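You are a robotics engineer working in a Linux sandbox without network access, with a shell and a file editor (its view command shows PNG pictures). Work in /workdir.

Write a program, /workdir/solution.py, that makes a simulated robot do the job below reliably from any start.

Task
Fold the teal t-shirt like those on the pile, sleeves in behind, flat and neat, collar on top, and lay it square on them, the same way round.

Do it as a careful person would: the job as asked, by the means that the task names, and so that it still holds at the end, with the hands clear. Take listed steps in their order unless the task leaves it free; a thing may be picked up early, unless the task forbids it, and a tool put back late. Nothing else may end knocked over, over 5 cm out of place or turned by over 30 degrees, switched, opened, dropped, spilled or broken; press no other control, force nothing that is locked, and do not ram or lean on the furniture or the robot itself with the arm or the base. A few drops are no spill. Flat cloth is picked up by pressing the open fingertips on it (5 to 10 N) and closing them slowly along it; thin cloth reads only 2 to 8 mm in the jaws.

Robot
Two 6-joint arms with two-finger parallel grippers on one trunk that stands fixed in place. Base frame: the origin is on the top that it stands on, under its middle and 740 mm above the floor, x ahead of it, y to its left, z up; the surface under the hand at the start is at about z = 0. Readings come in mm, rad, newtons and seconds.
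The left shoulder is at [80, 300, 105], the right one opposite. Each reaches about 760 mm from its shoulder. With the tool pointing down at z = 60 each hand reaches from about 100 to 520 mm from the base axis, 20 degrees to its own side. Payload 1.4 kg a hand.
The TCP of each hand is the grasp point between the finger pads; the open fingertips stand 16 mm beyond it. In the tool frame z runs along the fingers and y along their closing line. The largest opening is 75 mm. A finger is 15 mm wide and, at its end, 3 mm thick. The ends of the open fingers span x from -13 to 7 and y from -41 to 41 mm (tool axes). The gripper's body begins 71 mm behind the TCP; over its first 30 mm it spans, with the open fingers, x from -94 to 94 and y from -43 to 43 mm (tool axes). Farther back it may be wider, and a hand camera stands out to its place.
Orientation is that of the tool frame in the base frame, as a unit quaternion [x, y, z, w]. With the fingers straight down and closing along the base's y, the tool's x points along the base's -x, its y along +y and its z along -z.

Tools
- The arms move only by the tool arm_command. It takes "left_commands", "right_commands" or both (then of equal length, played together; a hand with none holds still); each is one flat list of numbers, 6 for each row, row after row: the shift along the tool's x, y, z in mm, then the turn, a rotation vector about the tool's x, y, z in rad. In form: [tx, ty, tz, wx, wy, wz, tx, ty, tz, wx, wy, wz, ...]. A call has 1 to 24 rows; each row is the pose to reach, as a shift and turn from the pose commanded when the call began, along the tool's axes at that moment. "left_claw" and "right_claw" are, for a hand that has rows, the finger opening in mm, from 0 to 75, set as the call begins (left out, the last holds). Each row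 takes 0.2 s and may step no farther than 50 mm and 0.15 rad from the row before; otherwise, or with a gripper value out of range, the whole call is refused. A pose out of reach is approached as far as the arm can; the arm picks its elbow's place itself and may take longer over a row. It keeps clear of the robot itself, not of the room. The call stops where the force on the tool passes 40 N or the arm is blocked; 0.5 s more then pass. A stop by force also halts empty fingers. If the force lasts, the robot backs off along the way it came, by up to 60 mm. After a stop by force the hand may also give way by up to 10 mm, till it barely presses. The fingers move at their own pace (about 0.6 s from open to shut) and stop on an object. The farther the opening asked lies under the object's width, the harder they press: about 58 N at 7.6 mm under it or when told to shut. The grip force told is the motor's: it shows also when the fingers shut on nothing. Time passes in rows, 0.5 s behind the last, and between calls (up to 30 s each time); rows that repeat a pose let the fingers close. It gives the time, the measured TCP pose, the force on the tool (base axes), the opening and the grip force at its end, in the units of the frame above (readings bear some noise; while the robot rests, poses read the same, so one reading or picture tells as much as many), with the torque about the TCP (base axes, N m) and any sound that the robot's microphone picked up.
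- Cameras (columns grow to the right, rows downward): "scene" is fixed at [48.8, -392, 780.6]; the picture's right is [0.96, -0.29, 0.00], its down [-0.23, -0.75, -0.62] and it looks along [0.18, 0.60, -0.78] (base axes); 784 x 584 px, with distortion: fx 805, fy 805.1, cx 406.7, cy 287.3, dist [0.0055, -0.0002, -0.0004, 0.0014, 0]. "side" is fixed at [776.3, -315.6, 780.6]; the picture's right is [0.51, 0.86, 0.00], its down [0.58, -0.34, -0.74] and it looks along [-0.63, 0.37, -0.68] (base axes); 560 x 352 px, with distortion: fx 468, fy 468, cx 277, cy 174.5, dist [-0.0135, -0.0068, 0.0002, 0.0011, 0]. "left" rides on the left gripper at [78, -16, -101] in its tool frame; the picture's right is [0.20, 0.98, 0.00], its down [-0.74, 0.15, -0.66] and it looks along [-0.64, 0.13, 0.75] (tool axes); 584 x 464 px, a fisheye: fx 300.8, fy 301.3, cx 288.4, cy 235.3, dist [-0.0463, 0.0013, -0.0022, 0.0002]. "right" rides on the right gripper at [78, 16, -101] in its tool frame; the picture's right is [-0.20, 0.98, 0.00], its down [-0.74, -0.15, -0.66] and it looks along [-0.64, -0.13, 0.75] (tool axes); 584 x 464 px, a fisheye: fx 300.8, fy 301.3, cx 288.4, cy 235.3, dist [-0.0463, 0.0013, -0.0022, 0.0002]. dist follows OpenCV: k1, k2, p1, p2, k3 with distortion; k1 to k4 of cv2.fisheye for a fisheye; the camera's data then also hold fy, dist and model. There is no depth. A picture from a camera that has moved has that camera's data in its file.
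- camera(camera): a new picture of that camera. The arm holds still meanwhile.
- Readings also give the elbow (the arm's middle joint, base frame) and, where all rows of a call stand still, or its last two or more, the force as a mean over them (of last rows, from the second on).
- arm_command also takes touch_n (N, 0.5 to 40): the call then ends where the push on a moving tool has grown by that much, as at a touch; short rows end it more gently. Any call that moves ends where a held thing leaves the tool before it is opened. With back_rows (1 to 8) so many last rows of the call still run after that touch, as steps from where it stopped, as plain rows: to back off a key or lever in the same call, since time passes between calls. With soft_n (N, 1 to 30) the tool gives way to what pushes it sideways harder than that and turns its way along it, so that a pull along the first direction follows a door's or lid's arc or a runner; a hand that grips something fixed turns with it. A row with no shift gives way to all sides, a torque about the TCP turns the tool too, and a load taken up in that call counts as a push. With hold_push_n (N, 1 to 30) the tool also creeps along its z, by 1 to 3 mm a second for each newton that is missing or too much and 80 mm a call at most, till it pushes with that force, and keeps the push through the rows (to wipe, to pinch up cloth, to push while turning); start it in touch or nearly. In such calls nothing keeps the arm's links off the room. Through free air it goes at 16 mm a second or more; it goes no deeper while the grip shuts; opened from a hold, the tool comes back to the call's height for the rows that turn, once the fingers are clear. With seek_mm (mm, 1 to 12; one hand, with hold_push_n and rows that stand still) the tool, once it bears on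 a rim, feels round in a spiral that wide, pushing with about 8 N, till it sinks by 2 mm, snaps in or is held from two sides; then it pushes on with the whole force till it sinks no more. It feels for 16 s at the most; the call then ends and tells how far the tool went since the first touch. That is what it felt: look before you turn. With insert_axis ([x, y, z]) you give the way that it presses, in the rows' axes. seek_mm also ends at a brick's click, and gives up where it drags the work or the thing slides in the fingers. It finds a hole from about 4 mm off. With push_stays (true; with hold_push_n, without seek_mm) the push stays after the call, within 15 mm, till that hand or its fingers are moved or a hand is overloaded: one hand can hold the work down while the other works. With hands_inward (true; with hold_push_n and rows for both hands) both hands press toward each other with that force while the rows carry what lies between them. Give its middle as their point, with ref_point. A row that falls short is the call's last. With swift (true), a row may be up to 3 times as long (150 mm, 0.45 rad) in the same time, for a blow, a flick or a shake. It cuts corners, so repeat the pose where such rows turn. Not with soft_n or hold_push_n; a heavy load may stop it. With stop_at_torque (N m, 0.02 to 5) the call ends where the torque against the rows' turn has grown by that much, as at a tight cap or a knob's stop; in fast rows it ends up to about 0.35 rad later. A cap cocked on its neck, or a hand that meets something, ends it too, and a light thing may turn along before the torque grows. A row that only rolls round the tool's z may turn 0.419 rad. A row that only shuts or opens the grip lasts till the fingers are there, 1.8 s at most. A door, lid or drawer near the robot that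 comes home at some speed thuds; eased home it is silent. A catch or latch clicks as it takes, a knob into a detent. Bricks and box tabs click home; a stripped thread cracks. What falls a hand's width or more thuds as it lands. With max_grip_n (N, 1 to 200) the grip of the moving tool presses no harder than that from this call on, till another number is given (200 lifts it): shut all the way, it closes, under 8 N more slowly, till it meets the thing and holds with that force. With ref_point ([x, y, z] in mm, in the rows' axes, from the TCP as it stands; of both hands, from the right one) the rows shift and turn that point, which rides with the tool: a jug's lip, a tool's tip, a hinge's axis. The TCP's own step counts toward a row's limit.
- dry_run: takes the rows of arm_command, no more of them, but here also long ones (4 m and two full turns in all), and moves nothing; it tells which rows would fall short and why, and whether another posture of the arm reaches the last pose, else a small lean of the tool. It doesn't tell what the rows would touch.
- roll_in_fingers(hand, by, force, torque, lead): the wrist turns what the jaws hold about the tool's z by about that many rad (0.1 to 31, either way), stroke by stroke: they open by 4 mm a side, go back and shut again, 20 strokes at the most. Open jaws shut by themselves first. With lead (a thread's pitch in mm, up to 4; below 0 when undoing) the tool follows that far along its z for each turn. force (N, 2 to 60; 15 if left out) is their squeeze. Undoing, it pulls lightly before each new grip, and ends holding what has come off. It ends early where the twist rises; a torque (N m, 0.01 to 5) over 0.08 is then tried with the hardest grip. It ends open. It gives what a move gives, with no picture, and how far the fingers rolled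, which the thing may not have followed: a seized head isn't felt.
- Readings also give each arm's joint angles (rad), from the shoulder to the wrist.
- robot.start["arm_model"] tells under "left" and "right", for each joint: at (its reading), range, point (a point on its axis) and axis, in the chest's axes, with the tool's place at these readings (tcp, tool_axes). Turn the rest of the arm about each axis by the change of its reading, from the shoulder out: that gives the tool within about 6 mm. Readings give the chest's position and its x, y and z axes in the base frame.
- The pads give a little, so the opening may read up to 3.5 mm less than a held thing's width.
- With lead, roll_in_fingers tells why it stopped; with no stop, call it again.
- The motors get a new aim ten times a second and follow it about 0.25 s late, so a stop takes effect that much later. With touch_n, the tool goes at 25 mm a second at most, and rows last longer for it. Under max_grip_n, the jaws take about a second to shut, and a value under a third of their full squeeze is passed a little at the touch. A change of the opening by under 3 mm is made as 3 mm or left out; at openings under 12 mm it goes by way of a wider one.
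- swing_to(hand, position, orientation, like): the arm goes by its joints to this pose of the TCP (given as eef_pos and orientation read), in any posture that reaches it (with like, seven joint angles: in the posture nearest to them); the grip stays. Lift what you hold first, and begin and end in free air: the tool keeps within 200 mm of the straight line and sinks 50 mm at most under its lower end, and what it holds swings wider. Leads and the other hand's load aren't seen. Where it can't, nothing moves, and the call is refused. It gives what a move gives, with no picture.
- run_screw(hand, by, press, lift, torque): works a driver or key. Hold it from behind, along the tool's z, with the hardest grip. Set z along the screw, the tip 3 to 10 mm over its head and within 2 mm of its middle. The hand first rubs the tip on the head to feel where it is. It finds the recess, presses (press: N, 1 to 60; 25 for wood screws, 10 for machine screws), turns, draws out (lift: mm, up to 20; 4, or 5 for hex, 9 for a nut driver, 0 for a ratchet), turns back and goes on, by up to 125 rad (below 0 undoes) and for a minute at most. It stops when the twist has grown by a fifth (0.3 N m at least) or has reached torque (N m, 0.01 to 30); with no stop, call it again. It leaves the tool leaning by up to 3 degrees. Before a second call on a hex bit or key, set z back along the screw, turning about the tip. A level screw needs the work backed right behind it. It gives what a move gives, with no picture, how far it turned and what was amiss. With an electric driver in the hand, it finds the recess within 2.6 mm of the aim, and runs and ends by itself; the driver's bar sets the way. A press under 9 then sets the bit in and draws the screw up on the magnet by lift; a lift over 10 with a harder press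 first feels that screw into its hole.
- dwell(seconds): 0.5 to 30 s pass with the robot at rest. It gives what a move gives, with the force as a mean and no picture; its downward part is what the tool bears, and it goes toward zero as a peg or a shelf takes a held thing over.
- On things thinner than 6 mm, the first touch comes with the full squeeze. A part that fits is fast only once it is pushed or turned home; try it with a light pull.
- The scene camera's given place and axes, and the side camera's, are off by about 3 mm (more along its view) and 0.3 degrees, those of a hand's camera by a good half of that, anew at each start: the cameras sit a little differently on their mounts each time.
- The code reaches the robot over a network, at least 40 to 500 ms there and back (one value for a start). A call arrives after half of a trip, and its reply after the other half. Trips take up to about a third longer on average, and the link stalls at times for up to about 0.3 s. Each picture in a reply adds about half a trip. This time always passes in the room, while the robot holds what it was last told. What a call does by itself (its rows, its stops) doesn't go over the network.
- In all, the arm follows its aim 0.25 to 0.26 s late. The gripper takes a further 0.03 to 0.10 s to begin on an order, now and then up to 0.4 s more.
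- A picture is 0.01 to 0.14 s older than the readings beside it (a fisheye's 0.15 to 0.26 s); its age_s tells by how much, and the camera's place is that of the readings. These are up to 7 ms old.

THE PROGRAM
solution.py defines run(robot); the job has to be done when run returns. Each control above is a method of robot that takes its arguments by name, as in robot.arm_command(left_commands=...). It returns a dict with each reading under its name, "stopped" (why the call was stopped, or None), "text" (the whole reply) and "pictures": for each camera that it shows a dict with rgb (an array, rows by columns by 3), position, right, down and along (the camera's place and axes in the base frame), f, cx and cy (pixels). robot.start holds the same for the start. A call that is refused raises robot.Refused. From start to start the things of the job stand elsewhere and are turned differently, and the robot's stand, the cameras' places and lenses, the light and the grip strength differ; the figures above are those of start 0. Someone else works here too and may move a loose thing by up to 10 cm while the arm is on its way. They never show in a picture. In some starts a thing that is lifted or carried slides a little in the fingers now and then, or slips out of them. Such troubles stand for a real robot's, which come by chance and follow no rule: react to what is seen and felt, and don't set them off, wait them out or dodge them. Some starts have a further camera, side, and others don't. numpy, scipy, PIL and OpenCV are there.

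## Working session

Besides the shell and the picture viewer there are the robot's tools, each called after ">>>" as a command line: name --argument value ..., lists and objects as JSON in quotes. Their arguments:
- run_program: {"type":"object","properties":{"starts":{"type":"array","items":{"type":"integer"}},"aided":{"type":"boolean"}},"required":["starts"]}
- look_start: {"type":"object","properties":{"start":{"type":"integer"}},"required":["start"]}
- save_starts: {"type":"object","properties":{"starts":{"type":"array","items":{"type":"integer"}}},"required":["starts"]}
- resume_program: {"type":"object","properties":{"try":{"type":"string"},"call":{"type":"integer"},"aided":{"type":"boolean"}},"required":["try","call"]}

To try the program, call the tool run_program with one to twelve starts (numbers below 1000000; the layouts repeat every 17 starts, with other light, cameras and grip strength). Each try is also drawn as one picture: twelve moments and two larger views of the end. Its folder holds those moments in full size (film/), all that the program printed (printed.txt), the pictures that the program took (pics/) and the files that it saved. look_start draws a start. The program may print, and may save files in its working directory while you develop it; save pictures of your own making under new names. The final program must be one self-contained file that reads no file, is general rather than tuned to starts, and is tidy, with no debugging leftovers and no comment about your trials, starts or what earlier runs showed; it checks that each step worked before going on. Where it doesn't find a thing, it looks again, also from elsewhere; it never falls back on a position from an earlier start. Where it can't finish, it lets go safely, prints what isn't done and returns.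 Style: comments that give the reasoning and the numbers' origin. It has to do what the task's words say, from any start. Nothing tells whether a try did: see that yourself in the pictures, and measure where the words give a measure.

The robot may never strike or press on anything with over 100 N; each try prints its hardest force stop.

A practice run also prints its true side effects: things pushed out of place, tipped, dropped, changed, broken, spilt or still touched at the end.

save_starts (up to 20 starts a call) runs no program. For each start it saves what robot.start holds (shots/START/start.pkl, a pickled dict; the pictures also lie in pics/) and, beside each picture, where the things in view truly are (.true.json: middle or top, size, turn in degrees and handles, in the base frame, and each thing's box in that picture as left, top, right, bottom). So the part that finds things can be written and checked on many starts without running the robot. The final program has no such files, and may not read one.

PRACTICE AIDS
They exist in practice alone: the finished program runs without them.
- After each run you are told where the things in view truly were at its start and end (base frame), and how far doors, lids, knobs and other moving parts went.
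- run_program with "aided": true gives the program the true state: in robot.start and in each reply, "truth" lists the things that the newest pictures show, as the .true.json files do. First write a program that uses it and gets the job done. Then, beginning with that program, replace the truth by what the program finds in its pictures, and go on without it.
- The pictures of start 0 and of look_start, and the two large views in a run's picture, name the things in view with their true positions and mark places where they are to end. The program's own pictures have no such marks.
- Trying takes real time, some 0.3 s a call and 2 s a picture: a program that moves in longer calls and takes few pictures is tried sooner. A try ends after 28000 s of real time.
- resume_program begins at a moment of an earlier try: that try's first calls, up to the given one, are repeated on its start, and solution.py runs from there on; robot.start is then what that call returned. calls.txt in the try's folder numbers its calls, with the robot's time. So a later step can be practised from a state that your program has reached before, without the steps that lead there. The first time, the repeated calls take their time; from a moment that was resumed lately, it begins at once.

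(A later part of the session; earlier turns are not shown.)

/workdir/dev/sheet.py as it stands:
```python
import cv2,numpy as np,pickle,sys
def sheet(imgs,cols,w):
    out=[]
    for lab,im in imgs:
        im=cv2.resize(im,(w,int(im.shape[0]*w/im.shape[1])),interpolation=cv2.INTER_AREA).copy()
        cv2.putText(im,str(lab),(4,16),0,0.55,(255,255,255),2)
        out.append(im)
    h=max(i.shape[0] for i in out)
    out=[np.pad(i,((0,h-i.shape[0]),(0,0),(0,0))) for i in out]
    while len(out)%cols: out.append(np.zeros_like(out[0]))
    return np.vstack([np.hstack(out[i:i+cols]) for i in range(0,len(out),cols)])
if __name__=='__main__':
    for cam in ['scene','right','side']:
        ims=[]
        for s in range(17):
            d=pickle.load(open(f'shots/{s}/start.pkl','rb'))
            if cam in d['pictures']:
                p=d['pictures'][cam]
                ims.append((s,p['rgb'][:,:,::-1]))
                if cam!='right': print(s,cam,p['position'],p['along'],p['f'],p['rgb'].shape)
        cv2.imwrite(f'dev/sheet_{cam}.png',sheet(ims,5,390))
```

```bash
cd /workdir/dev; cat p1_base.py
```

```text
"""Fold the teal t-shirt like those on the pile, and lay it square on them.

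The shirt lies face up and is never turned over: every fold goes underneath.
1. Both hands' cameras look at the spread shirt. Its outline gives its place, and also tells how far
   the arms truly are from what they read. The pile's outline gives its place and its collar end.
2. Both hands pinch the line of one side's fold, lift it, and lay it down so that the side and its
   sleeve trail under the body. After a look at the result the other side follows.
3. One hand pinches the strip across its middle, lifts it and lays it on the pile, hem half under.
4. The packet is measured against the pile, and the hands draw back.
"""

from itertools import islice, product

import cv2
import numpy as np
from scipy.spatial import cKDTree
from scipy.spatial.transform import Rotation

HANDS = ("left", "right")
UP = np.array([0.0, 0.0, 1.0])
TIP = 16.0          # the fingertips stand this far beyond the TCP (robot's data)
rad = np.radians


class GiveUp(Exception):
    """A step failed and can't be put right."""


# ---------------------------------------------------------------- geometry
# A pose is (point between the fingertips, tool axes as columns), in mm in the base frame.
# Most functions also take arrays of vectors or poses.

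def rot(w):
    w = np.asarray(w, float)
    return Rotation.from_rotvec(w.reshape(-1, 3)).as_matrix().reshape(w.shape + (3,))


def rotvec(R):
    return Rotation.from_matrix(R.reshape(-1, 3, 3)).as_rotvec().reshape(R.shape[:-1])


def length(v):
    return np.linalg.norm(v, axis=-1)


def unit(v):
    return np.asarray(v, float) / length(v)[..., None]


def heading(yaw):
    return np.stack([np.cos(yaw), np.sin(yaw), np.zeros_like(yaw, float)], -1)


def bearing(v):
    return np.arctan2(v[..., 1], v[..., 0])


def wrap(a):
    return (a + np.pi) % (2 * np.pi) - np.pi


def tool(yaw, pitch=0.0, roll=0.0):
    """Fingers down with the hand's camera looking along yaw and the jaws closing across it;
    pitch swings the tips forward, roll swings them to the left."""
    return rot([0, 0, yaw]) @ rot([roll, 0, 0]) @ rot([0, -pitch, 0]) @ np.diag([-1.0, 1.0, -1.0])


def between(a, b, t):
    return a[0] + (b[0] - a[0]) * t, a[1] @ rot(t * rotvec(a[1].T @ b[1]))


def raised(pose, z):
    return pose[0] + z * UP, pose[1]


class Frame:
    """A place and heading on the table: u runs towards the collar, v to the left of it."""

    def __init__(self, origin, yaw):
        self.origin = np.array([origin[0], origin[1], 0.0])
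        self.yaw = float(wrap(yaw))
        self.u, self.v = heading(self.yaw), heading(self.yaw + np.pi / 2)

    def at(self, u, v, z=0.0):
        return self.origin + u * self.u + v * self.v + z * UP

    def local(self, points):
        d = np.asarray(points, float)[..., :2] - self.origin[:2]
        return np.stack([d @ self.u[:2], d @ self.v[:2]], -1)

    def moved(self, u=0.0, v=0.0, turn=0.0, about=0.0):
        """This frame turned about its point (about, 0), then shifted along its present axes."""
        return Frame(self.at(about + u, v) - about * heading(self.yaw + turn), self.yaw + turn)
    def __repr__(self): return "(%.0f, %.0f, %.1f deg)" % (*self.origin[:2], np.degrees(self.yaw))  #dev


# ---------------------------------------------------------------- arms

class Arm:
    """One arm's kinematics, and how its true pose differs from the one that it reads."""

    # The error's parameters: six joint offsets (rad), the sag of joints 2 to 4 (rad per N m)
    # and a shift (mm). Means and spreads are those of a calibration against a known outline.
    ERROR_MEAN = np.array([0, -.02, .02, 0, 0, 0, .0023, -.003, .008, 0, 0, 0])
    ERROR_SPREAD = np.array([.012, .02, .03, .05, .04, .05, .001, .003, .004, 10, 6, 5])
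    STIFFNESS = np.array([80, 80, 80, 30, 10, 10]) * 1e3    # N mm per rad, from pressing on the top
    # The arm as balls: link (upper arm, forearm, two of the wrist, hand), place along and across
    # it, radius. Fitted to where dry_run says that the arms would meet, to about 15 mm.
    BALLS = np.array([[0, 77, -7, 46], [0, 174, 4, 36], [0, 257, 18, 52], [1, 50, 40, 52], [1, 128, 36, 29],
                      [1, 186, 36, 29], [1, 267, -4, 43], [2, 68, 82, 28], [3, -17, -16, 26], [3, 37, -4, 26],
                      [4, -3, -15, 12], [4, -3, -63, 20], [4, -65, -125, 26], [4, 15, -130, 18], [4, 85, -130, 18]])

    def __init__(self, name, start):
        model = start["arm_model"][name]
        self.name, self.side = name, 1 if name == "left" else -1
        self.used = [i for i, a in enumerate(model["axis"]) if length(a) > 0.5]
        chest = np.array(start["chest position"])
        self.q0 = np.array(model["at"])[self.used]
        self.limits = np.array(model["range"])[self.used]
        self.points = np.array(model["point"])[self.used] + chest
        self.axes = unit(np.array(model["axis"])[self.used])
        self.R0 = Rotation.from_matrix(np.array(model["tool_axes"]).T).as_matrix()
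        self.tip0 = np.array(model["tcp"]) + chest + TIP * self.R0[:, 2]
        self.base = self.points[0] * [1, 1, 0]
        # the axes of the last two joints meet in the wrist point, which stays in the arm's plane
        wrist = self.points[5] + self.axes[5] * ((self.points[4] - self.points[5]) @ self.axes[5])
        self.wrist = self.R0.T @ (wrist - self.tip0)
        self.links = length(np.diff([*self.points[1:4], wrist], axis=0))
        self.shoulder = complex(np.hypot(*(self.points[1] - self.base)[:2]), self.points[1][2])
        self.zero = 0.0                 # the joints' zeros follow from solving the known pose without them
        self.zero = self.q0 - self.solve((self.tip0, self.R0))
        self.error = self.ERROR_MEAN.copy()
        self.caution = 1.0              # the share of the usual margins that reaches() asks for
        self.park = self.base + [230, self.side * 20, 150], tool(self.side * 0.09, 0.25)     # out of the way
        self.read(start)
        self.aim = self.reading         # the commanded pose, as the motors count

    def read(self, reply):
        R = Rotation.from_quat(reply[self.name + "_orientation"]).as_matrix()
        self.reading = (np.array(reply[self.name + "_eef_pos"]) + TIP * R[:, 2], R)
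        self.q = np.array(reply[self.name + "_joint angles"])[self.used]
        self.gap = reply[self.name + "_finger_gap"]
        self.force = np.array(reply[self.name + "_force"])  #dev

    def forward(self, q):
        """Tip, tool axes, and each joint's point and axis at these angles."""
        R, t = np.tile(np.eye(3), q.shape[:-1] + (1, 1)), 0.0
        points, axes = [], []
        for i in range(6):
            points.append(R @ self.points[i] + t)
            axes.append(R @ self.axes[i])
            R = R @ rot(self.axes[i] * (q[..., i, None] - self.q0[i]))
            t = points[i] - R @ self.points[i]
        return R @ self.tip0 + t, R @ self.R0, np.stack(points, -2), np.stack(axes, -2)

    def solve(self, pose):
        """Joint angles for a pose, with the elbow up. Places in the arm's plane are complex
        numbers, reach + i height."""
        tip, R = pose
        wrist = tip + R @ self.wrist
        azimuth = bearing(wrist - self.base)
        out, normal = heading(azimuth), heading(azimuth + np.pi / 2)
        z = R[..., 2]
        hand = np.exp(1j * np.arctan2(z[..., 2], (z * out).sum(-1)))
        upper, fore, last = self.links
        joint = ((wrist - self.base) * out).sum(-1) + 1j * wrist[..., 2] - last * hand
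        d = joint - self.shoulder
        bend = np.arccos(np.clip((abs(d) ** 2 - upper ** 2 - fore ** 2) / (2 * upper * fore), -1, 1))
        rise = np.angle(d) + np.angle(upper + fore * np.exp(1j * bend))
        hinge = out * -hand.imag[..., None] + UP * hand.real[..., None]      # the fifth joint's axis
        q = np.stack([-azimuth, -rise, bend, rise - bend - np.angle(hand),
                      np.arcsin(np.clip((z * normal).sum(-1), -1, 1)),
                      np.arctan2(-(hinge * R[..., 1]).sum(-1), -(hinge * R[..., 0]).sum(-1))], -1)
        q[..., [0, 4, 5]] *= self.side      # the right arm is the left one's mirror image
        return q + self.zero

    def error_map(self, q):
        """The linear map from the error's parameters to the hand's (shift at the origin, turn)."""
        tip, _, points, axes = self.forward(q)
        p, a = np.moveaxis(points, -2, 0), np.moveaxis(axes, -2, 0)
        # rough masses (kg) of upper arm, forearm, wrist and gripper, for the joints' loads
        links = [((p[1] + p[2]) / 2, 1.4, 1), ((p[2] + p[3]) / 2, 1.0, 2), (p[4], 0.5, 3), ((p[5] + tip) / 2, 0.8, 5)]
        load = np.stack([sum(m * (np.cross(c - p[j], -9.8e-3 * UP) * a[j]).sum(-1) for c, m, on in links if on >= j)
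                         for j in (1, 2, 3)], -1)
        screws = np.concatenate([np.cross(points, axes), axes], -1).swapaxes(-1, -2)
        shift = np.broadcast_to(np.eye(6)[:, :3], screws.shape[:-1] + (3,))
        return np.concatenate([screws, screws[..., 1:4] * load[..., None, :], shift], -1)

    def corrected(self, pose, q, sign=1):
        """A read pose made true (sign 1), or a true one as the motors would read it (-1)."""
        e = sign * self.error_map(q) @ self.error
        return pose[0] + e[..., :3] + np.cross(e[..., 3:], pose[0]), rot(e[..., 3:]) @ pose[1]

    @property
    def pose(self):
        return self.corrected(self.reading, self.q)

    def for_motors(self, pose):
        return self.corrected(pose, self.solve(pose), -1)

    def reaches(self, pose, share=1.0):
        """Whether the true pose can be taken with the joints some degrees from their ends, and the
        elbow bent by 35 degrees: nearer to straight, the arm follows its aim badly. Share scales
        these margins."""
        q = self.solve((pose[0] - self.error[9:], pose[1])) - self.error[:6]
        share *= self.caution
        margin = share * rad([5, 5, 5, 5, 5, 2])
        inside = (q > self.limits[:, 0] + margin) & (q < self.limits[:, 1] - margin)
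        return inside.all(-1) & (q[..., 2] - self.zero[2] > share * rad(35))

    def leaned(self, points, plain):
        """The tool axes for a way, each leaning away from the arm's foot as little as its reach
        needs; the leans; and whether all is in reach. Plain may hold several sets of axes."""
        leans = rad(np.arange(0, 61, 6))
        hinge = unit(np.cross(points - self.base, UP))
        tried = rot(hinge[:, None] * leans[:, None]) @ plain[..., None, :, :]
        good = self.reaches((points[:, None], tried))
        need = leans[good.argmax(-1)]
        way = np.r_[0, np.cumsum(length(np.diff(points, axis=0)))]
        lean = (need[..., None, :] - abs(way - way[:, None]) * rad(0.25)).max(-1)     # a degree in 4 mm at most
        return rot(hinge * lean[..., None]) @ plain, lean, good.any(-1).all(-1)

    def eased(self, pose):
        return pose[0], self.leaned(pose[0][None], pose[1][None])[0][0]

    def balls(self, aim):
        """The middles of the arm's balls at an aim: as the motors count, and as they truly lie."""
        q = self.solve(aim)
        tip, R, points, axes = self.forward(q)
        joints = [points[..., 1, :], points[..., 2, :], points[..., 3, :], tip + R @ self.wrist]
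        links = [(a, unit(b - a), np.cross(unit(b - a), axes[..., 1, :])) for a, b in zip(joints, joints[1:])]
        links += [(joints[3], R[..., 2], links[2][2]), (tip, R[..., 0], R[..., 2])]
        read = np.stack([links[k][0] + x * links[k][1] + y * links[k][2] for k, x, y, _ in self.BALLS], -2)
        e = (self.error_map(q) @ self.error)[..., None, :]
        off = e[..., :3] + np.cross(e[..., 3:], read)
        return np.stack([read, read + off * np.minimum(self.BALLS[:, :1] + 1, 3) / 3], -3)

    def free(self, balls):
        """The least gap from balls to the mast, which leans back by 0.3 above its foot, and from
        the hand to that foot, the arm's own foot and its upper arm. Radii are fitted like the balls."""
        x, y, z = np.moveaxis(balls, -1, 0)
        mast = np.hypot(x + 0.3 * np.maximum(z - 80, 0), y) - self.BALLS[:, 3] - 35
        body = balls[..., 11:13, :].mean(-2, keepdims=True)
        feet = [length(body - p) - radius for p, radius in ((47 * UP, 120), (self.base + 72 * UP, 140))]
        own = [length(balls[..., -5:, :] - p) - self.BALLS[-5:, 3] - 65
               for p in (self.base + 45 * UP, self.points[1], balls[..., :1, :], balls[..., 1:2, :])]
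        return np.concatenate([mast, *feet, *own], -1).min((-1, -2))

    def pressing(self, pose, newtons):
        """The aim that makes the soft joints press straight down while the hand is at that pose."""
        tip, R = self.for_motors(pose)
        _, _, points, axes = self.forward(self.solve((tip, R)))
        J = np.cross(axes, tip - points)
        dq = J @ (-newtons * UP) / self.STIFFNESS
        return tip + dq @ J, rot(dq @ axes) @ R


def apart(a, b):
    """The least gap between both arms' balls."""
    radii = Arm.BALLS[:, 3]
    return (length(a[..., :, None, :] - b[..., None, :, :]) - radii[:, None] - radii).min((-1, -2, -3))


class Robot:
    """Moves the hands through true poses; keeps track of what the arms were told."""

    def __init__(self, robot):
        self.robot = robot
        self.arms = {h: Arm(h, robot.start) for h in HANDS}
        # how far each fixed camera is shifted and turned from where it is said to be
        self.mounts = {c: np.zeros(6) for c in robot.start["pictures"] if c not in HANDS}
        self.reply = robot.start

    def commands(self, aims):
        call = {}
        for h, rows in aims.items():
            tip, R = self.arms[h].aim
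            call[h + "_commands"] = [float(x) for p, Q in rows
                                     for x in (*(R.T @ (p - TIP * Q[:, 2] - tip + TIP * R[:, 2])), *rotvec(R.T @ Q))]
        return call

    def play(self, aims, claws=None, **options):
        """Run rows of aims (as the motors count). True if all were run to their end."""
        for first in range(0, len(next(iter(aims.values()))), 24):
            part = {h: rows[first:first + 24] for h, rows in aims.items()}
            jaws = {h + "_claw": float(claws[h]) for h in part if claws and h in claws and first == 0}
            self.reply = self.robot.arm_command(**self.commands(part), **jaws, **options)
            whole = not self.reply["stopped"] and "out of reach" not in self.reply["text"]
            for h, arm in self.arms.items():
                arm.read(self.reply)
                if h in part:
                    arm.aim = part[h][-1] if whole else arm.reading
            if not whole:
                note("cut short:", self.reply["stopped"], [l for l in self.reply["text"].split("\n") if "reach" in l])  #dev
                return False
        return True

    def rows(self, ways, step):
        """Straight rows through each hand's true waypoints, the hands keeping in step. A row may
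        go 50 mm and 0.15 rad at most."""
        aims = {h: [self.arms[h].aim] + [self.arms[h].for_motors(pose) for pose in way] for h, way in ways.items()}
        rows = {h: [] for h in ways}
        for k in range(len(next(iter(ways.values())))):
            legs = {h: aims[h][k:k + 2] for h in ways}
            n = max(int(np.ceil(max(length(b[0] - a[0]) / step, length(rotvec(a[1].T @ b[1])) / 0.14, 1e-3)))
                    for a, b in legs.values())
            for h, (a, b) in legs.items():
                rows[h] += [between(a, b, (i + 1) / n) for i in range(n)]
        return rows

    def move(self, ways, step=40.0, claws=None, rest=0, **options):
        rows = self.rows(ways, step)
        return self.play({h: r + r[-1:] * rest for h, r in rows.items()}, claws, **options)

    def hold(self, hands, claws):
        return self.play({h: [self.arms[h].aim] for h in hands}, claws)

    def sweep(self, legs):
        """Rows that take each hand by its joints from one aim to another: in reach throughout."""
        ends = {h: [self.arms[h].solve(aim) for aim in leg] for h, leg in legs.items()}
        ways = {h: self.arms[h].forward(np.linspace(*ends[h], 41))[:2] for h in legs}
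        n = int(max(max(length(np.diff(tips - TIP * R[..., 2], axis=0)).max() / 47,
                        length(rotvec(R[1:] @ R[:-1].swapaxes(1, 2))).max() / 0.14)
                    for tips, R in ways.values()) * 40) + 1
        return {h: list(zip(*self.arms[h].forward(np.linspace(*ends[h], n + 1)[1:-1])[:2])) + [legs[h][1]]
                if n > 1 else [legs[h][1]] for h in legs}

    def room(self, rows):
        """The least gap that rows leave between the arms, to the mast, and over cloth and pile."""
        balls = []
        for h, arm in self.arms.items():
            tips, turns = zip(*rows.get(h, [arm.aim]))
            balls.append(arm.balls((np.array(tips), np.array(turns))))
        low = min(min(p[2] for p, _ in way) - min(way[0][0][2], way[-1][0][2], 90) + 15 for way in rows.values())
        return min(apart(*balls).min(), low, *(arm.free(b).min() for arm, b in zip(self.arms.values(), balls)))

    def travel(self, goals, claws=None):
        """Take empty hands to true poses, straight or with one or both first drawing back."""
        now = {h: self.arms[h].aim for h in goals}
        aims = {h: self.arms[h].for_motors(pose) for h, pose in goals.items()}
        back = {h: self.arms[h].for_motors(self.arms[h].park) for h in goals}
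        high = {h: self.arms[h].eased(raised(between(now[h], aims[h], 0.5), 70)) for h in goals}
        vias = [[], [high], *([{**now, h: back[h]}, {**aims, h: back[h]}] for h in goals), [back]]
        if not all(self.arms[h].reaches(high[h]) for h in goals):
            del vias[1]
        best = (-np.inf, None)
        for via in vias:
            stops = [now, *via, aims]
            legs = [self.sweep({h: (a[h], b[h]) for h in goals}) for a, b in zip(stops, stops[1:])]
            rows = {h: [row for leg in legs for row in leg[h]] for h in goals}
            gap = self.room(rows)
            if gap > best[0]:
                best = (gap, rows)
            if gap > min(15, self.room({h: [aims[h]] for h in goals}) - 2, self.room({h: [now[h]] for h in goals}) - 2):
                break
        whole = self.play(best[1], claws)
        self.settle(goals)
        return whole

    def settle(self, hands):
        """In free air a lasting gap between aim and reading is sag or lost count: take it over."""
        for h in hands:
            arm = self.arms[h]
            arm.aim = between(arm.aim, arm.reading, 0.5)

    def look(self, camera):
        reply = self.robot.camera(camera=camera)
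        self.seen = reply.get("truth")  #dev
        view = View(reply["pictures"][camera], self.arms.get(camera))
        view.own += self.mounts.get(camera, 0)
        return view
```

```bash
cd /workdir/dev; cat p2_see.py; cat p8_dev.py; cat e35.py; cat pk.py
```

```text
# ---------------------------------------------------------------- seeing

class View:
    """A picture, sorted into teal cloth, yellow cloth and bare top, with its camera."""

    def __init__(self, picture, arm=None):
        self.picture, self.arm = picture, arm
        self.place = np.array(picture["position"], float)
        self.axes = np.array([picture[k] for k in ("right", "down", "along")], float)
        self.error_map = arm.error_map(arm.q) if arm else None
        self.own = np.zeros(6)      # this picture's own shift and turn, beyond its arm's error
        r, g, b = cv2.split(cv2.GaussianBlur(picture["rgb"].astype(np.float32), (0, 0), 0.8))
        total = r + g + b + 30      # the 30 keeps the grain of dark parts from counting as colour
        # Shares of the brightness hold under shadows and exposure. Green less red: teal 0.1 to
        # 0.3, the top -0.08 to -0.2, the robot near 0. Green less blue: yellow over 0.2.
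        self.green, self.warm = (g - r) / total, (g - b) / total
        self.bright = total  #dev
        self.teal = (self.green > 0.06) & (self.warm > -0.05) & (total > 95)
        self.yellow = (self.warm + self.green > 0.125) & (self.green < 0.02) & (total > 150)
        self.bare = (self.green < -0.055) & (self.warm + self.green < 0.07) & (total > 110)

    def camera(self):
        """The camera's true place and axes."""
        e = self.own.copy()
        if self.arm:
            a = self.error_map @ self.arm.error
            e += np.r_[a[:3] + np.cross(a[3:], self.place), a[3:]]
        return self.place + e[:3], self.axes @ rot(e[3:]).T

    def lens(self, x, y, z):
        """Directions in the camera's axes to pixels."""
        p = self.picture
        k = p.get("dist", np.zeros(5))
        if p.get("model") == "fisheye":
            r = np.hypot(x, y)
            t = np.arctan2(r, z)
            s = t * (1 + t**2 * (k[0] + t**2 * (k[1] + t**2 * (k[2] + t**2 * k[3])))) / np.maximum(r, 1e-9)
            a, b, seen = x * s, y * s, t < 1.04      # the lens's circle ends at about 61 degrees
        else:
            x, y = x / np.maximum(z, 1e-3), y / np.maximum(z, 1e-3)
            r = np.minimum(x * x + y * y, 2.0)
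            s = 1 + r * (k[0] + r * (k[1] + r * k[4]))
            a = x * s + 2 * k[2] * x * y + k[3] * (r + 2 * x * x)
            b = y * s + 2 * k[3] * x * y + k[2] * (r + 2 * y * y)
            seen = r < 2.0
        return np.where(seen, p["f"] * a + p["cx"], -9), np.where(seen, p.get("fy", p["f"]) * b + p["cy"], -9)

    def rays(self, pixels):
        """Pixels to unit directions in the camera's axes."""
        p = self.picture
        K = np.array([[p["f"], 0, p["cx"]], [0, p.get("fy", p["f"]), p["cy"]], [0, 0, 1.0]])
        if len(pixels) == 0:
            return np.zeros((0, 3))
        undo = cv2.fisheye.undistortPoints if p.get("model") == "fisheye" else cv2.undistortPoints
        flat = undo(np.asarray(pixels, float)[:, None], K, np.asarray(p.get("dist", np.zeros(5)), float))[:, 0]
        d = np.c_[flat, np.ones(len(flat))]
        return d / np.linalg.norm(d, axis=1)[:, None]

    def sample(self, image, points):
        """The image's values where these points of the room appear; 0 outside the picture."""
        place, axes = self.camera()
        x, y = self.lens(*np.moveaxis((points - place) @ axes.T, -1, 0))
        return cv2.remap(image.astype(np.float32), x.astype(np.float32), y.astype(np.float32), cv2.INTER_LINEAR)

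    def rim(self, colour):
        """Rays, in the camera's axes, to where that cloth ends against what it lies on (not where
        it is hidden). The loose bound lies halfway between cloth and top, in the blur's middle."""
        def near(mask, size):
            return cv2.dilate(mask.astype(np.uint8), np.ones((size, size), np.uint8)) > 0
        if colour == "teal":
            loose, under = self.green > 0.02, self.bare | self.yellow
        else:
            loose, under = (self.warm + self.green > 0.09) & (self.green < 0.02), self.bare
        core = cv2.morphologyEx(getattr(self, colour).astype(np.uint8), cv2.MORPH_OPEN, np.ones((3, 3), np.uint8))
        rows, columns = np.nonzero(loose & near(~loose, 3) & near(core, 5) & near(under, 7))
        rays = self.rays(np.c_[columns, rows])
        return rays[(rays @ self.camera()[1])[:, 2] < -0.35]     # flatter rays are too unsure


def on_level(eyes, rays, z):
    """Where rays from these eyes meet the level z."""
    return eyes + rays * ((z - eyes[..., 2]) / np.minimum(rays[:, 2], -1e-3))[:, None]


def grid(frame, u, v, z, cell):
    """Points of a level patch: rows go along u, columns along v."""
    a, b = np.meshgrid(np.arange(*u, cell), np.arange(*v, cell), indexing="ij")
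    return frame.origin + a[..., None] * frame.u + b[..., None] * frame.v + z * UP


def vote(views, points, colour):
    """For each point +1 where the views show that colour, -1 for another, 0 where none sees it.
    A view counts the more, the more steeply it looks down on the point."""
    total, weight = 0.0, 1e-3
    for view in views:
        d = points - view.camera()[0]
        steep = (d[..., 2] ** 2 / (d ** 2).sum(-1)) ** 2
        known = view.sample(view.teal | view.yellow | view.bare, points) * steep
        total = total + 2 * view.sample(getattr(view, colour), points) * steep - known
        weight = weight + known
    return total / weight


class Outline:
    """The outline of a piece of cloth. Its corners go round clockwise; each is a row of u, v, the
    rim's height there, and the spreads by which it may lie elsewhere along u and v."""

    def __init__(self, colour, corners):
        self.colour, self.corners = colour, np.array(corners, float)
        sides = np.roll(self.corners[:, :2], -1, 0) - self.corners[:, :2]
        counts = length(sides).astype(int) + 1
        side = np.repeat(np.arange(len(sides)), counts)
        t = np.concatenate([np.arange(n) / n for n in counts])[:, None]
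        one = np.eye(len(sides))
        self.shares = one[side] * (1 - t) + np.roll(one, -1, 0)[side] * t      # of each corner in each point
        self.points = self.shares @ self.corners[:, :3]
        self.normals = unit(sides)[side, ::-1] * [-1, 1]
        self.tree = cKDTree(self.points[:, :2])

    @classmethod
    def of_halves(cls, colour, left, right):
        """Both halves are given as if on the left, from the bottom to the top."""
        return cls(colour, [(u, -v, *rest) for u, v, *rest in right[::-1] if v] + left)

    def stiff(self):
        return Outline(self.colour, self.corners * [1, 1, 1, 0, 0])

    def offsets(self, local):
        """How far outside the outline points lie, their plain distance, and its nearest points."""
        distance, i = self.tree.query(local)
        return ((local - self.points[i, :2]) * self.normals[i]).sum(1), distance, i

    def find(self, views, yaws):
        """The rough frame, among these headings, in which the outline best covers its colour, and
        how well: 1 where all inside shows that colour."""
        cell, u, v = 8.0, (-300, 1000), (-1000, 1000)
        points = grid(Frame((0, 0), 0), u, v, self.corners[:, 2].mean(), cell)
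        seen = vote(views, points, self.colour).astype(np.float32)
        middle = self.points[:, :2].mean(0)
        corners = self.corners[:, :2] - middle
        half = int(length(corners).max() / cell) + 2
        best = (-np.inf, None)
        for yaw in yaws:
            turned = corners @ rot([0, 0, yaw])[:2, :2].T / cell + half
            shape = np.zeros((2 * half + 1,) * 2, np.float32)
            cv2.fillPoly(shape, [np.round(turned[:, ::-1] * 16).astype(np.int32)], 1.0, shift=4)
            _, score, _, (j, i) = cv2.minMaxLoc(cv2.matchTemplate(seen, shape, cv2.TM_CCORR))
            if score > best[0]:
                centre = Frame((u[0] + (i + half) * cell, v[0] + (j + half) * cell), yaw)
                best = (score, Frame(centre.at(*-middle), yaw), score / shape.sum())
        return best[1:]

    def fit(self, views, frame):
        """Draw the frame and the loose corners onto the rim that the views show."""
        rays = [view.rim(self.colour) @ view.camera()[1] for view in views]
        rays = [r[::len(r) // 600 + 1] for r in rays]
        eyes = np.repeat([view.camera()[0] for view in views], [len(r) for r in rays], 0)
        rays = np.vstack(rays)
        loose = self.corners[:, 3:] > 0
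        middle = self.points[:, 0].mean()
        stiffness = np.r_[1e-3, 1e-3, 10, self.corners[:, 3:][loose] ** -2.0]
        outline, z = self, self.corners[:, 2].mean()
        for tolerance in (30, 30, 20, 15, 10, 7, 5, 5):
            local = frame.local(on_level(eyes, rays, z))
            miss, distance, i = outline.offsets(local)
            n, z = outline.normals[i], outline.points[i, 2]
            J = np.c_[n, (local[:, 0] - middle) * n[:, 1] - local[:, 1] * n[:, 0],
                      (outline.shares[i, :, None] * n[:, None])[:, loose]]
            # neighbouring points err alike, so each is given 15 mm; far ones belong to other things
            weight = 1 / 15 ** 2 / (1 + (distance / tolerance) ** 2) ** 2
            off = np.r_[0, 0, 0, (outline.corners - self.corners)[:, :2][loose]]
            step = np.linalg.solve(J.T @ (J * weight[:, None]) + np.diag(stiffness),
                                   J.T @ (weight * miss) - stiffness * off)
            frame = frame.moved(*step[:3], about=middle)
            corners = outline.corners.copy()
            corners[:, :2][loose] += step[3:]
            outline = Outline(self.colour, corners)
        return Sighting(frame, outline, miss[distance < 120])


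class Sighting:
    """An outline where it was seen, and how far outside it the rim's points lie."""

    def __init__(self, frame, outline, misses):
        self.frame, self.outline, self.misses = frame, outline, misses
        self.match = float(np.sum(abs(misses) < 8) / max(len(misses), 100))     # few points prove little

    def loose_corners(self, side):
        """The u and v of the lower and upper end of a folded side (1 left, -1 right)."""
        c = self.outline.corners
        c = c[(c[:, 4] > 0) & (c[:, 1] * side > 0), :2]
        return c[np.argsort(c[:, 0])]

    def axis(self):
        """The frame midway between two folded sides."""
        low, high = (self.loose_corners(1) + self.loose_corners(-1)) / 2
        slope = (high[1] - low[1]) / (high[0] - low[0])
        return self.frame.moved(0, low[1] - slope * low[0], np.arctan(slope))

    def shift(self, other):
        """The farthest that a corner lies from where another frame would have it."""
        return max(length(self.frame.at(u, v) - other.at(u, v)) for u, v in self.outline.corners[:, :2])


# Outlines in mm, measured in pictures. The shirt's start at the middle of its hem.
CLOTH_Z = 4.0       # the height of the spread shirt's rim
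SPREAD = [(u, v, CLOTH_Z, 0, 0) for u, v in         # hem corner, armpit, sleeve's end, shoulder seam
          [(0, 166), (261, 167), (246, 203), (336, 260), (397, 162)]]
COLLAR = [(u, v, CLOTH_Z, 0, 0) for u, v in [(436, 64), (448, 54), (439, 44), (434, 24), (433, 0)]]
FOLDED = [(0, 65, 13, 0, 10), (424, 87, 13, 0, 10)]     # a side that is folded under: a roll, seen at 13 mm
# The top shirt of the pile, from its middle: bottom fold, side, shoulder, collar.
PILE_HALF = [(u, v, 27, 0, 0) for u, v in [(-113, 0), (-111, 45), (-105, 81), (-93, 87), (-30, 90), (78, 92),
                                           (89, 89), (99, 62), (109, 51), (102, 38), (98, 15), (97, 0)]]
PILE = Outline.of_halves("yellow", PILE_HALF, PILE_HALF)
PILE_SIZE = np.array([229.0, 189.0])
PILE_TOP = 42.0
# The folded shirt on the pile, from the pile's middle. Its four corners may lie anywhere near.
PACKET_HALF = [(-113, 78, 58, 20, 20), (92, 90, 55, 10, 20)] + [(u - 329, v, 58, 0, 0) for u, v, *_ in COLLAR]
PACKET = Outline.of_halves("teal", PACKET_HALF, PACKET_HALF)


def shirt_outline(folded=()):
    """The shirt with these sides folded under."""
    return Outline.of_halves("teal", *((FOLDED if side in folded else SPREAD) + COLLAR for side in (1, -1)))


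def find_collar(views, pile):
    """The v of the collar's middle on the packet, or None. The collar's rim is too wavy to tell
    that, but its seam shows as a dark U, about 100 mm wide and 35 deep, some 60 mm high."""
    points, t = grid(pile, (20, 130), (-100, 101), 60, 1.0), np.linspace(-1.25, 1.25, 80)
    seams = [np.c_[60 + half * np.sin(t), 8 + depth * (1 - np.cos(t)) + skew * np.sin(t)]
             for half, depth, skew in product((46, 53, 60), (38, 50, 62), (-8, 0, 8))]
    seams = [cv2.polylines(np.zeros((60, 121), np.float32), [s.round().astype(np.int32)], False, 1, 2) for s in seams]
    scores = 0.0
    for view in views:
        light = view.sample(np.log(view.picture["rgb"][..., 1] + 20.0), points)
        dark = np.clip(cv2.GaussianBlur(light, (0, 0), 4) - cv2.GaussianBlur(light, (0, 0), 1.5), -0.04, 0.04)
        dark *= cv2.erode(view.sample(view.teal, points), np.ones((9, 9))) > 0.9
        scores += np.max([cv2.matchTemplate(dark, s / s.sum(), cv2.TM_CCORR).max(0) for s in seams], 0) / len(views)
    return float(np.argmax(scores) - 40) if scores.max() > 0.014 else None      # the seam is 2 to 3 % darker


def calibrate(views, arms, frame):
    """Fit the shirt's frame, both arms' errors and each picture's own small error together, so
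    that the rims in all pictures fall on the outline. Gives the frame."""
    shirt = shirt_outline()
    rims = [v.rim("teal") for v in views]
    rims = [r[::len(r) // 250 + 1] for r in rims]
    first = {h: 3 + 12 * i for i, h in enumerate(HANDS)}
    size = 27 + 6 * len(views)
    # a fixed camera is good to 3 mm and 0.3 degrees (robot's data); a hand's adds its joints' play
    own = [[1.5] * 3 + [.007] * 3 if v.arm else [3.0] * 3 + [.005] * 3 for v in views]
    spread = np.r_[1e3, 1e3, 10, Arm.ERROR_SPREAD, Arm.ERROR_SPREAD, np.ravel(own)]
    for tolerance in (30, 30, 20, 15, 10, 7, 5, 4, 3, 3, 3, 3):
        off = np.r_[0, 0, 0, np.ravel([arms[h].error - Arm.ERROR_MEAN for h in HANDS]),
                    np.ravel([v.own for v in views])]
        H, g = np.diag(spread ** -2.0), -off / spread ** 2
        for k, (view, rays) in enumerate(zip(views, rims)):
            if len(rays) < 20:
                continue
            eye, axes = view.camera()
            points = on_level(eye, rays @ axes, CLOTH_Z)
            miss, distance, i = shirt.offsets(frame.local(points))
            n, d = shirt.normals[i] @ [frame.u, frame.v], points - eye
            pull = n - np.outer((n * d).sum(1) / d[:, 2], UP)   # the miss's change as the ray shifts
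            J = np.zeros((len(miss), size))
            J[:, :2], J[:, 2] = -n[:, :2], -np.cross(points - frame.origin, n)[:, 2]
            J[:, 27 + 6 * k:33 + 6 * k] = np.c_[pull, np.cross(d, pull)]
            if view.arm:
                at = first[view.arm.name]
                J[:, at:at + 12] = np.c_[pull, np.cross(points, pull)] @ view.error_map
            # neighbouring rim points err alike: each is given 5 mm, more where the ray lies flat
            weight = 1 / (25 * (pull ** 2).sum(1)) / (1 + (distance / tolerance) ** 2) ** 2
            H, g = H + J.T @ (J * weight[:, None]), g - J.T @ (weight * miss)
        step = np.linalg.solve(H, g)
        frame = Frame(frame.origin[:2] + step[:2], frame.yaw + step[2])
        for h in HANDS:
            arms[h].error = arms[h].error + step[first[h]:first[h] + 12]
        for k, view in enumerate(views):
            view.own = view.own + step[27 + 6 * k:33 + 6 * k]
    return frame


def look_pose(arm, azimuth, reach, z, spin=0.0, pitch=0.0):
    """A pose by its bearing from the arm's foot (degrees, towards the other arm) and distance."""
    yaw = -arm.side * rad(azimuth)
    return arm.base + reach * heading(yaw) + z * UP, tool(yaw - arm.side * rad(spin), rad(pitch))


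def vantage(arm, points, lowest=130):
    """The pose from which a hand's camera looks most steeply down on all these points. The camera
    sits at (78, -16 on the left hand, -117) from the fingertips; it sees from 1 degree before the
    tool's axis up to the shut fingers, and 45 degrees to each side."""
    toward = bearing(points.mean(0) - arm.base)
    reach, aside, z, lean, spin = (a.ravel() for a in np.meshgrid(
        np.arange(150, 560, 30), rad(np.arange(-24, 25, 8)), lowest + np.arange(0, 100, 30),
        rad(np.arange(0, 37, 9)), rad(np.arange(-90, 91, 30))))
    out = heading(toward + aside)
    tips = arm.base + reach[:, None] * out + z[:, None] * UP
    R = rot(lean[:, None] * np.cross(out, UP)) @ rot((toward + aside + spin)[:, None] * UP) @ tool(0.0)
    eye = np.array([78, -16 * arm.side, -117])
    rays = points - (tips + R @ eye)[:, None]
    x, y, ahead = np.moveaxis(rays @ R, -1, 0)
    beside, behind = eye[1] - eye[0] * y / np.minimum(x, -1), eye[2] - eye[0] * ahead / np.minimum(x, -1)
    seen = (x < -0.02 * ahead) & (abs(y) < ahead) & ((behind > 15) | (abs(beside) > 20 - 0.8 * behind) & (behind > -50))
    score = (seen * (1 - unit(rays)[..., 2])).mean(1) - 0.02 * abs(spin)
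    order = np.argsort(-score * arm.reaches((tips, R)))[:200]
    best = order[np.argmax(arm.free(arm.balls((tips[order], R[order]))) > 20)]
    return tips[best], R[best]


import os, pickle, time
LOG=[]
def note(*a):
    print(*[np.round(x,1) if isinstance(x,(np.ndarray,float)) else x for x in a], flush=True)
def variant():
    return int(os.getcwd().split('start')[-1].split('_')[0])
def keep(name,views): pickle.dump([(v.picture,v.camera()) for v in views],open(name+'.pkl','wb'))
def true_corners(bot,f,tag="own"):
    T={t['name']:t for t in (bot.seen or [])}; t=T.get('teal t-shirt'); y=T.get('folded yellow t-shirt')
    if t: note('   '+tag,f.local(np.array(t['own_corners'])).round().astype(int).tolist(),'z',[int(c[2]) for c in t['own_corners']],'neck',f.local(np.array(t['neck'])).round().astype(int),'top',t['top_z'],'pile',f.local(y['centre']).round() if y else '', t.get('size'), f.local(t['centre']).round() if 'centre' in t else '')
def picture(name,views,f,u,v,z,seen=None):
    im=topdown(views,f,u,v,z)
    if seen is not None:
        for a,b in PILE.points[::6,:2]: cv2.circle(im,(int(v[1]-b),int(u[1]-a)),0,(0,0,0),-1)
    cv2.imwrite(name+'.png',im)
def begin(robot):
    import sys; sys.stdout=open('log.txt','w')
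    if 'vary' in globals(): vary(variant())
def topdown(views,frame,u=(-80,520),v=(-320,320),z=4,cell=1.):
    P=grid(frame,u,v,z,cell); tot=0; w=1e-9
    for vw in views:
        d=P-vw.camera()[0]; s=(d[...,2]**2/(d**2).sum(-1))**4/(d**2).sum(-1)*1e5*vw.picture['f']**2/9e4
        ok=(vw.bright>150)&((abs(vw.green)>.04)|(vw.warm>.12)|((vw.bright>560)&bool(vw.arm)))
        k=(vw.sample(ok,P)*s)**2
        tot=tot+vw.sample(vw.picture['rgb'],P)*k[...,None]; w=w+k
    im=(tot/w[...,None]).astype('u1')[::-1,::-1,::-1].copy()
    for a in np.arange(np.ceil(u[0]/50)*50,u[1],50):
        for b in np.arange(np.ceil(v[0]/50)*50,v[1],50): cv2.drawMarker(im,(int((v[1]-b)/cell)-1,int((u[1]-a)/cell)-1),(255,255,255) if a and b else (0,0,255),0,5)
    return im
def log_packet(job,views,seen):
    i=job.looks=getattr(job,'looks',-1)+1; f=job.pile
    c=f.local([seen.frame.at(u,v) for u,v in seen.outline.corners[:,:2]]); low,high=c.min(0),c.max(0)
    for nm in ('end','end%d'%i): picture(nm,views,f,(-150,150),(-150,150),60,seen)
    keep('end%d'%i,views); true_corners(job.bot,f)
    loose=c[PACKET.corners[:,4]>0]
    note('PACKET',i,'u %.0f %.0f'%(low[0],high[0]),'shoulder %.0f %.0f near %.0f %.0f'%tuple(loose[[0,3,1,2],1]),'match %.0f'%(seen.match*100),'out',int(np.sum(seen.misses>15)),job.bot.reply['clock'],'seam',find_collar(views,f))
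def vary(n):
    k=n//17%2
    globals()['NUDGE_Z']=[54,59][k]
    note('variant',NUDGE_Z)
# packet measures step by step, and a sheet of them
import sys,glob,cv2,re,os,numpy as np
from sheet import sheet
I=[]; N=int(os.environ.get('N',4))
for d in sorted(glob.glob('/workdir/runs/%s_start*'%sys.argv[1])):
    n=d.split('start')[-1]
    if os.environ.get('S') and n not in os.environ['S'].split(','): continue
    L=[re.sub(r'\s+',' ',l).strip() for l in open(d+'/log.txt')]; g=lambda k:[l for l in L if l.startswith(k)]
    sv=[l for l in g('survey') if re.match(r'survey \[-?1, -?1\]',l)]
    out=[]; st=''
    for i,l in enumerate(L):
        if l.startswith('stroke'): w=l.split(); st+=' %s%.0f'%('L' if float(w[3])>float(w[2]) else 'R',float(w[4]))
        if l.startswith('PACKET'):
            w=l.split(); o=L[i-1]; v=list(map(float,w[6:8]+w[9:11]))
            t=' top %.0f neck %s'%(float(re.search(r'top ([\d.]+)',o).group(1)),re.search(r'neck \[ ?-?\d+ (-?\d+)',o).group(1)) if o.startswith('own') else ''
            t+=' seam '+w[-1] if w[-2]=='seam' else ''
            out.append('%s [%.0f %.0f | %.0f %.0f%s]'%(st,v[1],v[0],v[3],v[2],t)); st=''
    if not os.environ.get('Q'):
        print(n,'L%d'%(int(n)%17),*[l[8:] for l in g('variant')],'strip',re.findall(r'-?\d+(?=\.)',sv[-1].split('[array')[1]) if sv else '', *[l[:100] for l in L if re.search('cut short|Not done|Error',l)]); print('   ',*out)
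    F=sorted(glob.glob(d+'/end?.png')); F=F[:N-1]+F[N-1:][-1:]
    I+=[('%s %s'%(n,f[-5]),cv2.imread(f)) for f in F]+[('',np.zeros((300,300,3),'u1'))]*(N-len(F))
cv2.imwrite('v.png',sheet(I,int(os.environ.get('COLS',8)),int(os.environ.get('W',230))))
```

```bash
cd /workdir/dev; cat e31.py; echo ------; cat q.py; echo ------; cat rv.py; echo -----; ls /workdir/runs | cut -c1-3 | uniq -c | tail -20 | tr '\n' ' '; ls /workdir/runs/057_start22780; tail -22 /workdir/runs/057_start22780/calls.txt | cut -c1-150
```

```text
class Resumed:
    def __init__(s,robot,base): s.r=robot; s.start=pickle.load(open('/workdir/shots/%d/start.pkl'%(base%17),'rb'))
    def __getattr__(s,k): return getattr(s.r,k)
def stroke(job,a,b,z=52,n=3,opening=75,across=False,to=None):
    f,arm,bot=job.pile,job.carrier,job.bot
    pts=np.array([f.at(*a,z),f.at(*a,z),f.at(*b,z),f.at(*b,z),f.at(*b,z+45)])
    line=f.yaw+(0 if across else np.pi/2)
    W=sorted((w for w,_ in side_ways(arm,pts,line,np.zeros((5,3)))),key=lambda w:w.cost)
    if not W: note('no way'); return
    w=W[0]; h=arm.name; P=w.poses
    bot.travel({h:hover(P[0])},claws={h:opening})
    rows=bot.rows({h:[raised(P[0],25),raised(P[0],10)]},20)[h]; pr=arm.pressing(P[0],n)
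    rows+=[between(rows[-1],pr,t) for t in (.5,1,1)]
    bot.play({h:rows}); note(' press',round(w.cost),f.local(arm.pose[0]).round(),arm.pose[0][2].round(),arm.force.round())
    pe=arm.pressing(P[2],n); k=int(length(P[2][0]-P[0][0])/6)+1
    bot.play({h:[between(pr,pe,(i+1)/k) for i in range(k)]+[pe]},{h:to} if to is not None else None); note(' slid ',f.local(arm.pose[0]).round(),arm.pose[0][2].round(),arm.force.round(),arm.gap)
    bot.move({h:[raised(P[2],20),P[4]]},20)
def tug(job,a,b,z=52,n=6,opening=35,lift=12,across=False):
    f,arm,bot=job.pile,job.carrier,job.bot
    pts=np.array([f.at(*a,z),f.at(*a,z+lift),f.at(*b,z+lift),f.at(*b,z+6),f.at(*b,z+45)])
    line=f.yaw+(0 if across else np.pi/2)
    W=sorted((w for w,_ in side_ways(arm,pts,line,np.zeros((5,3)))),key=lambda w:w.cost)
    if not W: note('no way'); return
    w=W[0]; h=arm.name; P=w.poses
    bot.travel({h:hover(P[0])},claws={h:opening})
    rows=bot.rows({h:[raised(P[0],25),raised(P[0],10)]},20)[h]; pr=arm.pressing(P[0],n)
    rows+=[between(rows[-1],pr,t) for t in (.5,1,1)]
    bot.play({h:rows}); bot.hold([h],{h:0}); note(' shut',round(w.cost),f.local(arm.pose[0]).round(),arm.pose[0][2].round(),arm.force.round(),arm.gap)
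    bot.move({h:P[1:4]},10); note(' down ',f.local(arm.pose[0]).round(),arm.pose[0][2].round(),arm.gap)
    bot.hold([h],{h:opening}); bot.move({h:[raised(P[3],15),P[4]]},20)
def run(robot):
    import sys,json; sys.stdout=open('log.txt','w'); n=variant()
    Q=json.load(open('/workdir/dev/queue.json')); P=Q.pop(0); json.dump(Q,open('/workdir/dev/queue.json','w')); note('variant',P)
    S=pickle.load(open('/workdir/dev/state/%d.pkl'%n,'rb'))
    job=Job(Resumed(robot,n)); job.pile=Frame(*S['pile']); job.carrier=job.arms['right']
    for h,a in job.arms.items(): a.error=S['err'][h]; a.read(robot.start); a.aim=a.reading
    for op,kw in P: globals()[op](job,**kw)
    note(job.faults())
------
import json
def Q(*l): json.dump(l,open('/workdir/dev/queue.json','w'))
def S(a,b,**k): return ['stroke',dict(a=a,b=b,**k)]
def T(a,b,**k): return ['tug',dict(a=a,b=b,**k)]
------
# before and after sheet for resumed runs FROM..TO
import sys,glob,cv2,re,pickle
from sheet import sheet
import subprocess
I=[]
for r in range(int(sys.argv[1]),int(sys.argv[2])+1):
    for d in glob.glob('/workdir/runs/%03d_*'%r):
        L=open(d+'/log.txt').read().split('\n')
        print(r,d.split('start')[-1],L[0][8:200])
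        for l in L[1:]:
            l=re.sub(r'\s+',' ',l)
            if l.startswith(' own'): print('     ',re.search(r'z \[.*top [\d.]+',l).group(0),l.split('None')[-1])
            elif l.startswith('RESULT'): print('     ',l[7:])
            elif l and not l.startswith(('The packet','[]')): print('     ',l)
        im=cv2.imread(d+'/end.png')
        if im is not None: I.append(('%d %s'%(r,d.split('start')[-1]),im[50:350,50:350]))
cv2.imwrite('v.png',sheet(I,4,330))
-----
      1 038       1 039      12 040       8 041      12 042      12 043      12 044       1 045       1 046       1 047       1 048       1 049       1 050       1 051       1 052      12 053      12 054      12 055      12 056      12 057 a0.pkl
a0.png
a1.pkl
a1.png
calls.txt
end.png
end0.pkl
end0.png
end1.pkl
end1.png
film
film.png
first.pkl
hover0.pkl
hover1.pkl
hover2.pkl
log.txt
over.pkl
pics
printed.txt
solution.py
54 89.3 s arm_command
55 94.9 s arm_command
56 96.2 s arm_command
57 96.5 s camera
58 96.8 s camera
59 100.4 s arm_command
60 106.1 s arm_command
61 107.5 s arm_command
62 110.7 s arm_command
63 110.9 s camera
64 113.2 s arm_command
65 113.4 s camera
66 116.2 s arm_command
67 116.4 s dry_run
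68 118.4 s arm_command
69 119.7 s arm_command
70 121.4 s arm_command
71 124.3 s arm_command
72 124.5 s camera
73 126.7 s arm_command
74 126.9 s camera
75 129.5 s arm_command
```

```bash
cd /workdir/dev; cat > t46.py <<'E'
# first look at the packet in several runs
import sys,glob,cv2,re,os,numpy as np
from sheet import sheet
I=[]
for r in sys.argv[1].split(','):
  for d in sorted(glob.glob('/workdir/runs/%s_start*'%r)):
    n=d.split('start')[-1]
    if not os.path.exists(d+'/end0.png'): continue
    L=[re.sub(r'\s+',' ',l).strip() for l in open(d+'/log.txt')]
    i=[i for i,l in enumerate(L) if l.startswith('PACKET')][0]; o=L[i-1]; w=L[i].split(); v=list(map(float,w[6:8]+w[9:11]))
    t='t%.0f n%s'%(float(re.search(r'top ([\d.]+)',o).group(1)),re.search(r'neck \[ ?-?\d+ (-?\d+)',o).group(1)) if o.startswith('own') else ''
    I.append(('%s L%d %s w%.0f'%(n,int(n)%17,t,abs(v[0]-v[1])),cv2.imread(d+'/end0.png')[15:-15,25:-25]))
cv2.imwrite('v.png',sheet(I,12,165))
E
cat sheet.py; python3 t46.py 054,055,056,057
```

```text
import cv2,numpy as np,pickle,sys
def sheet(imgs,cols,w):
    out=[]
    for lab,im in imgs:
        im=cv2.resize(im,(w,int(im.shape[0]*w/im.shape[1])),interpolation=cv2.INTER_AREA).copy()
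        cv2.putText(im,str(lab),(4,16),0,0.55,(255,255,255),2)
        out.append(im)
    h=max(i.shape[0] for i in out)
    out=[np.pad(i,((0,h-i.shape[0]),(0,0),(0,0))) for i in out]
    while len(out)%cols: out.append(np.zeros_like(out[0]))
    return np.vstack([np.hstack(out[i:i+cols]) for i in range(0,len(out),cols)])
if __name__=='__main__':
    for cam in ['scene','right','side']:
        ims=[]
        for s in range(17):
            d=pickle.load(open(f'shots/{s}/start.pkl','rb'))
            if cam in d['pictures']:
                p=d['pictures'][cam]
                ims.append((s,p['rgb'][:,:,::-1]))
                if cam!='right': print(s,cam,p['position'],p['along'],p['f'],p['rgb'].shape)
        cv2.imwrite(f'dev/sheet_{cam}.png',sheet(ims,5,390))
```

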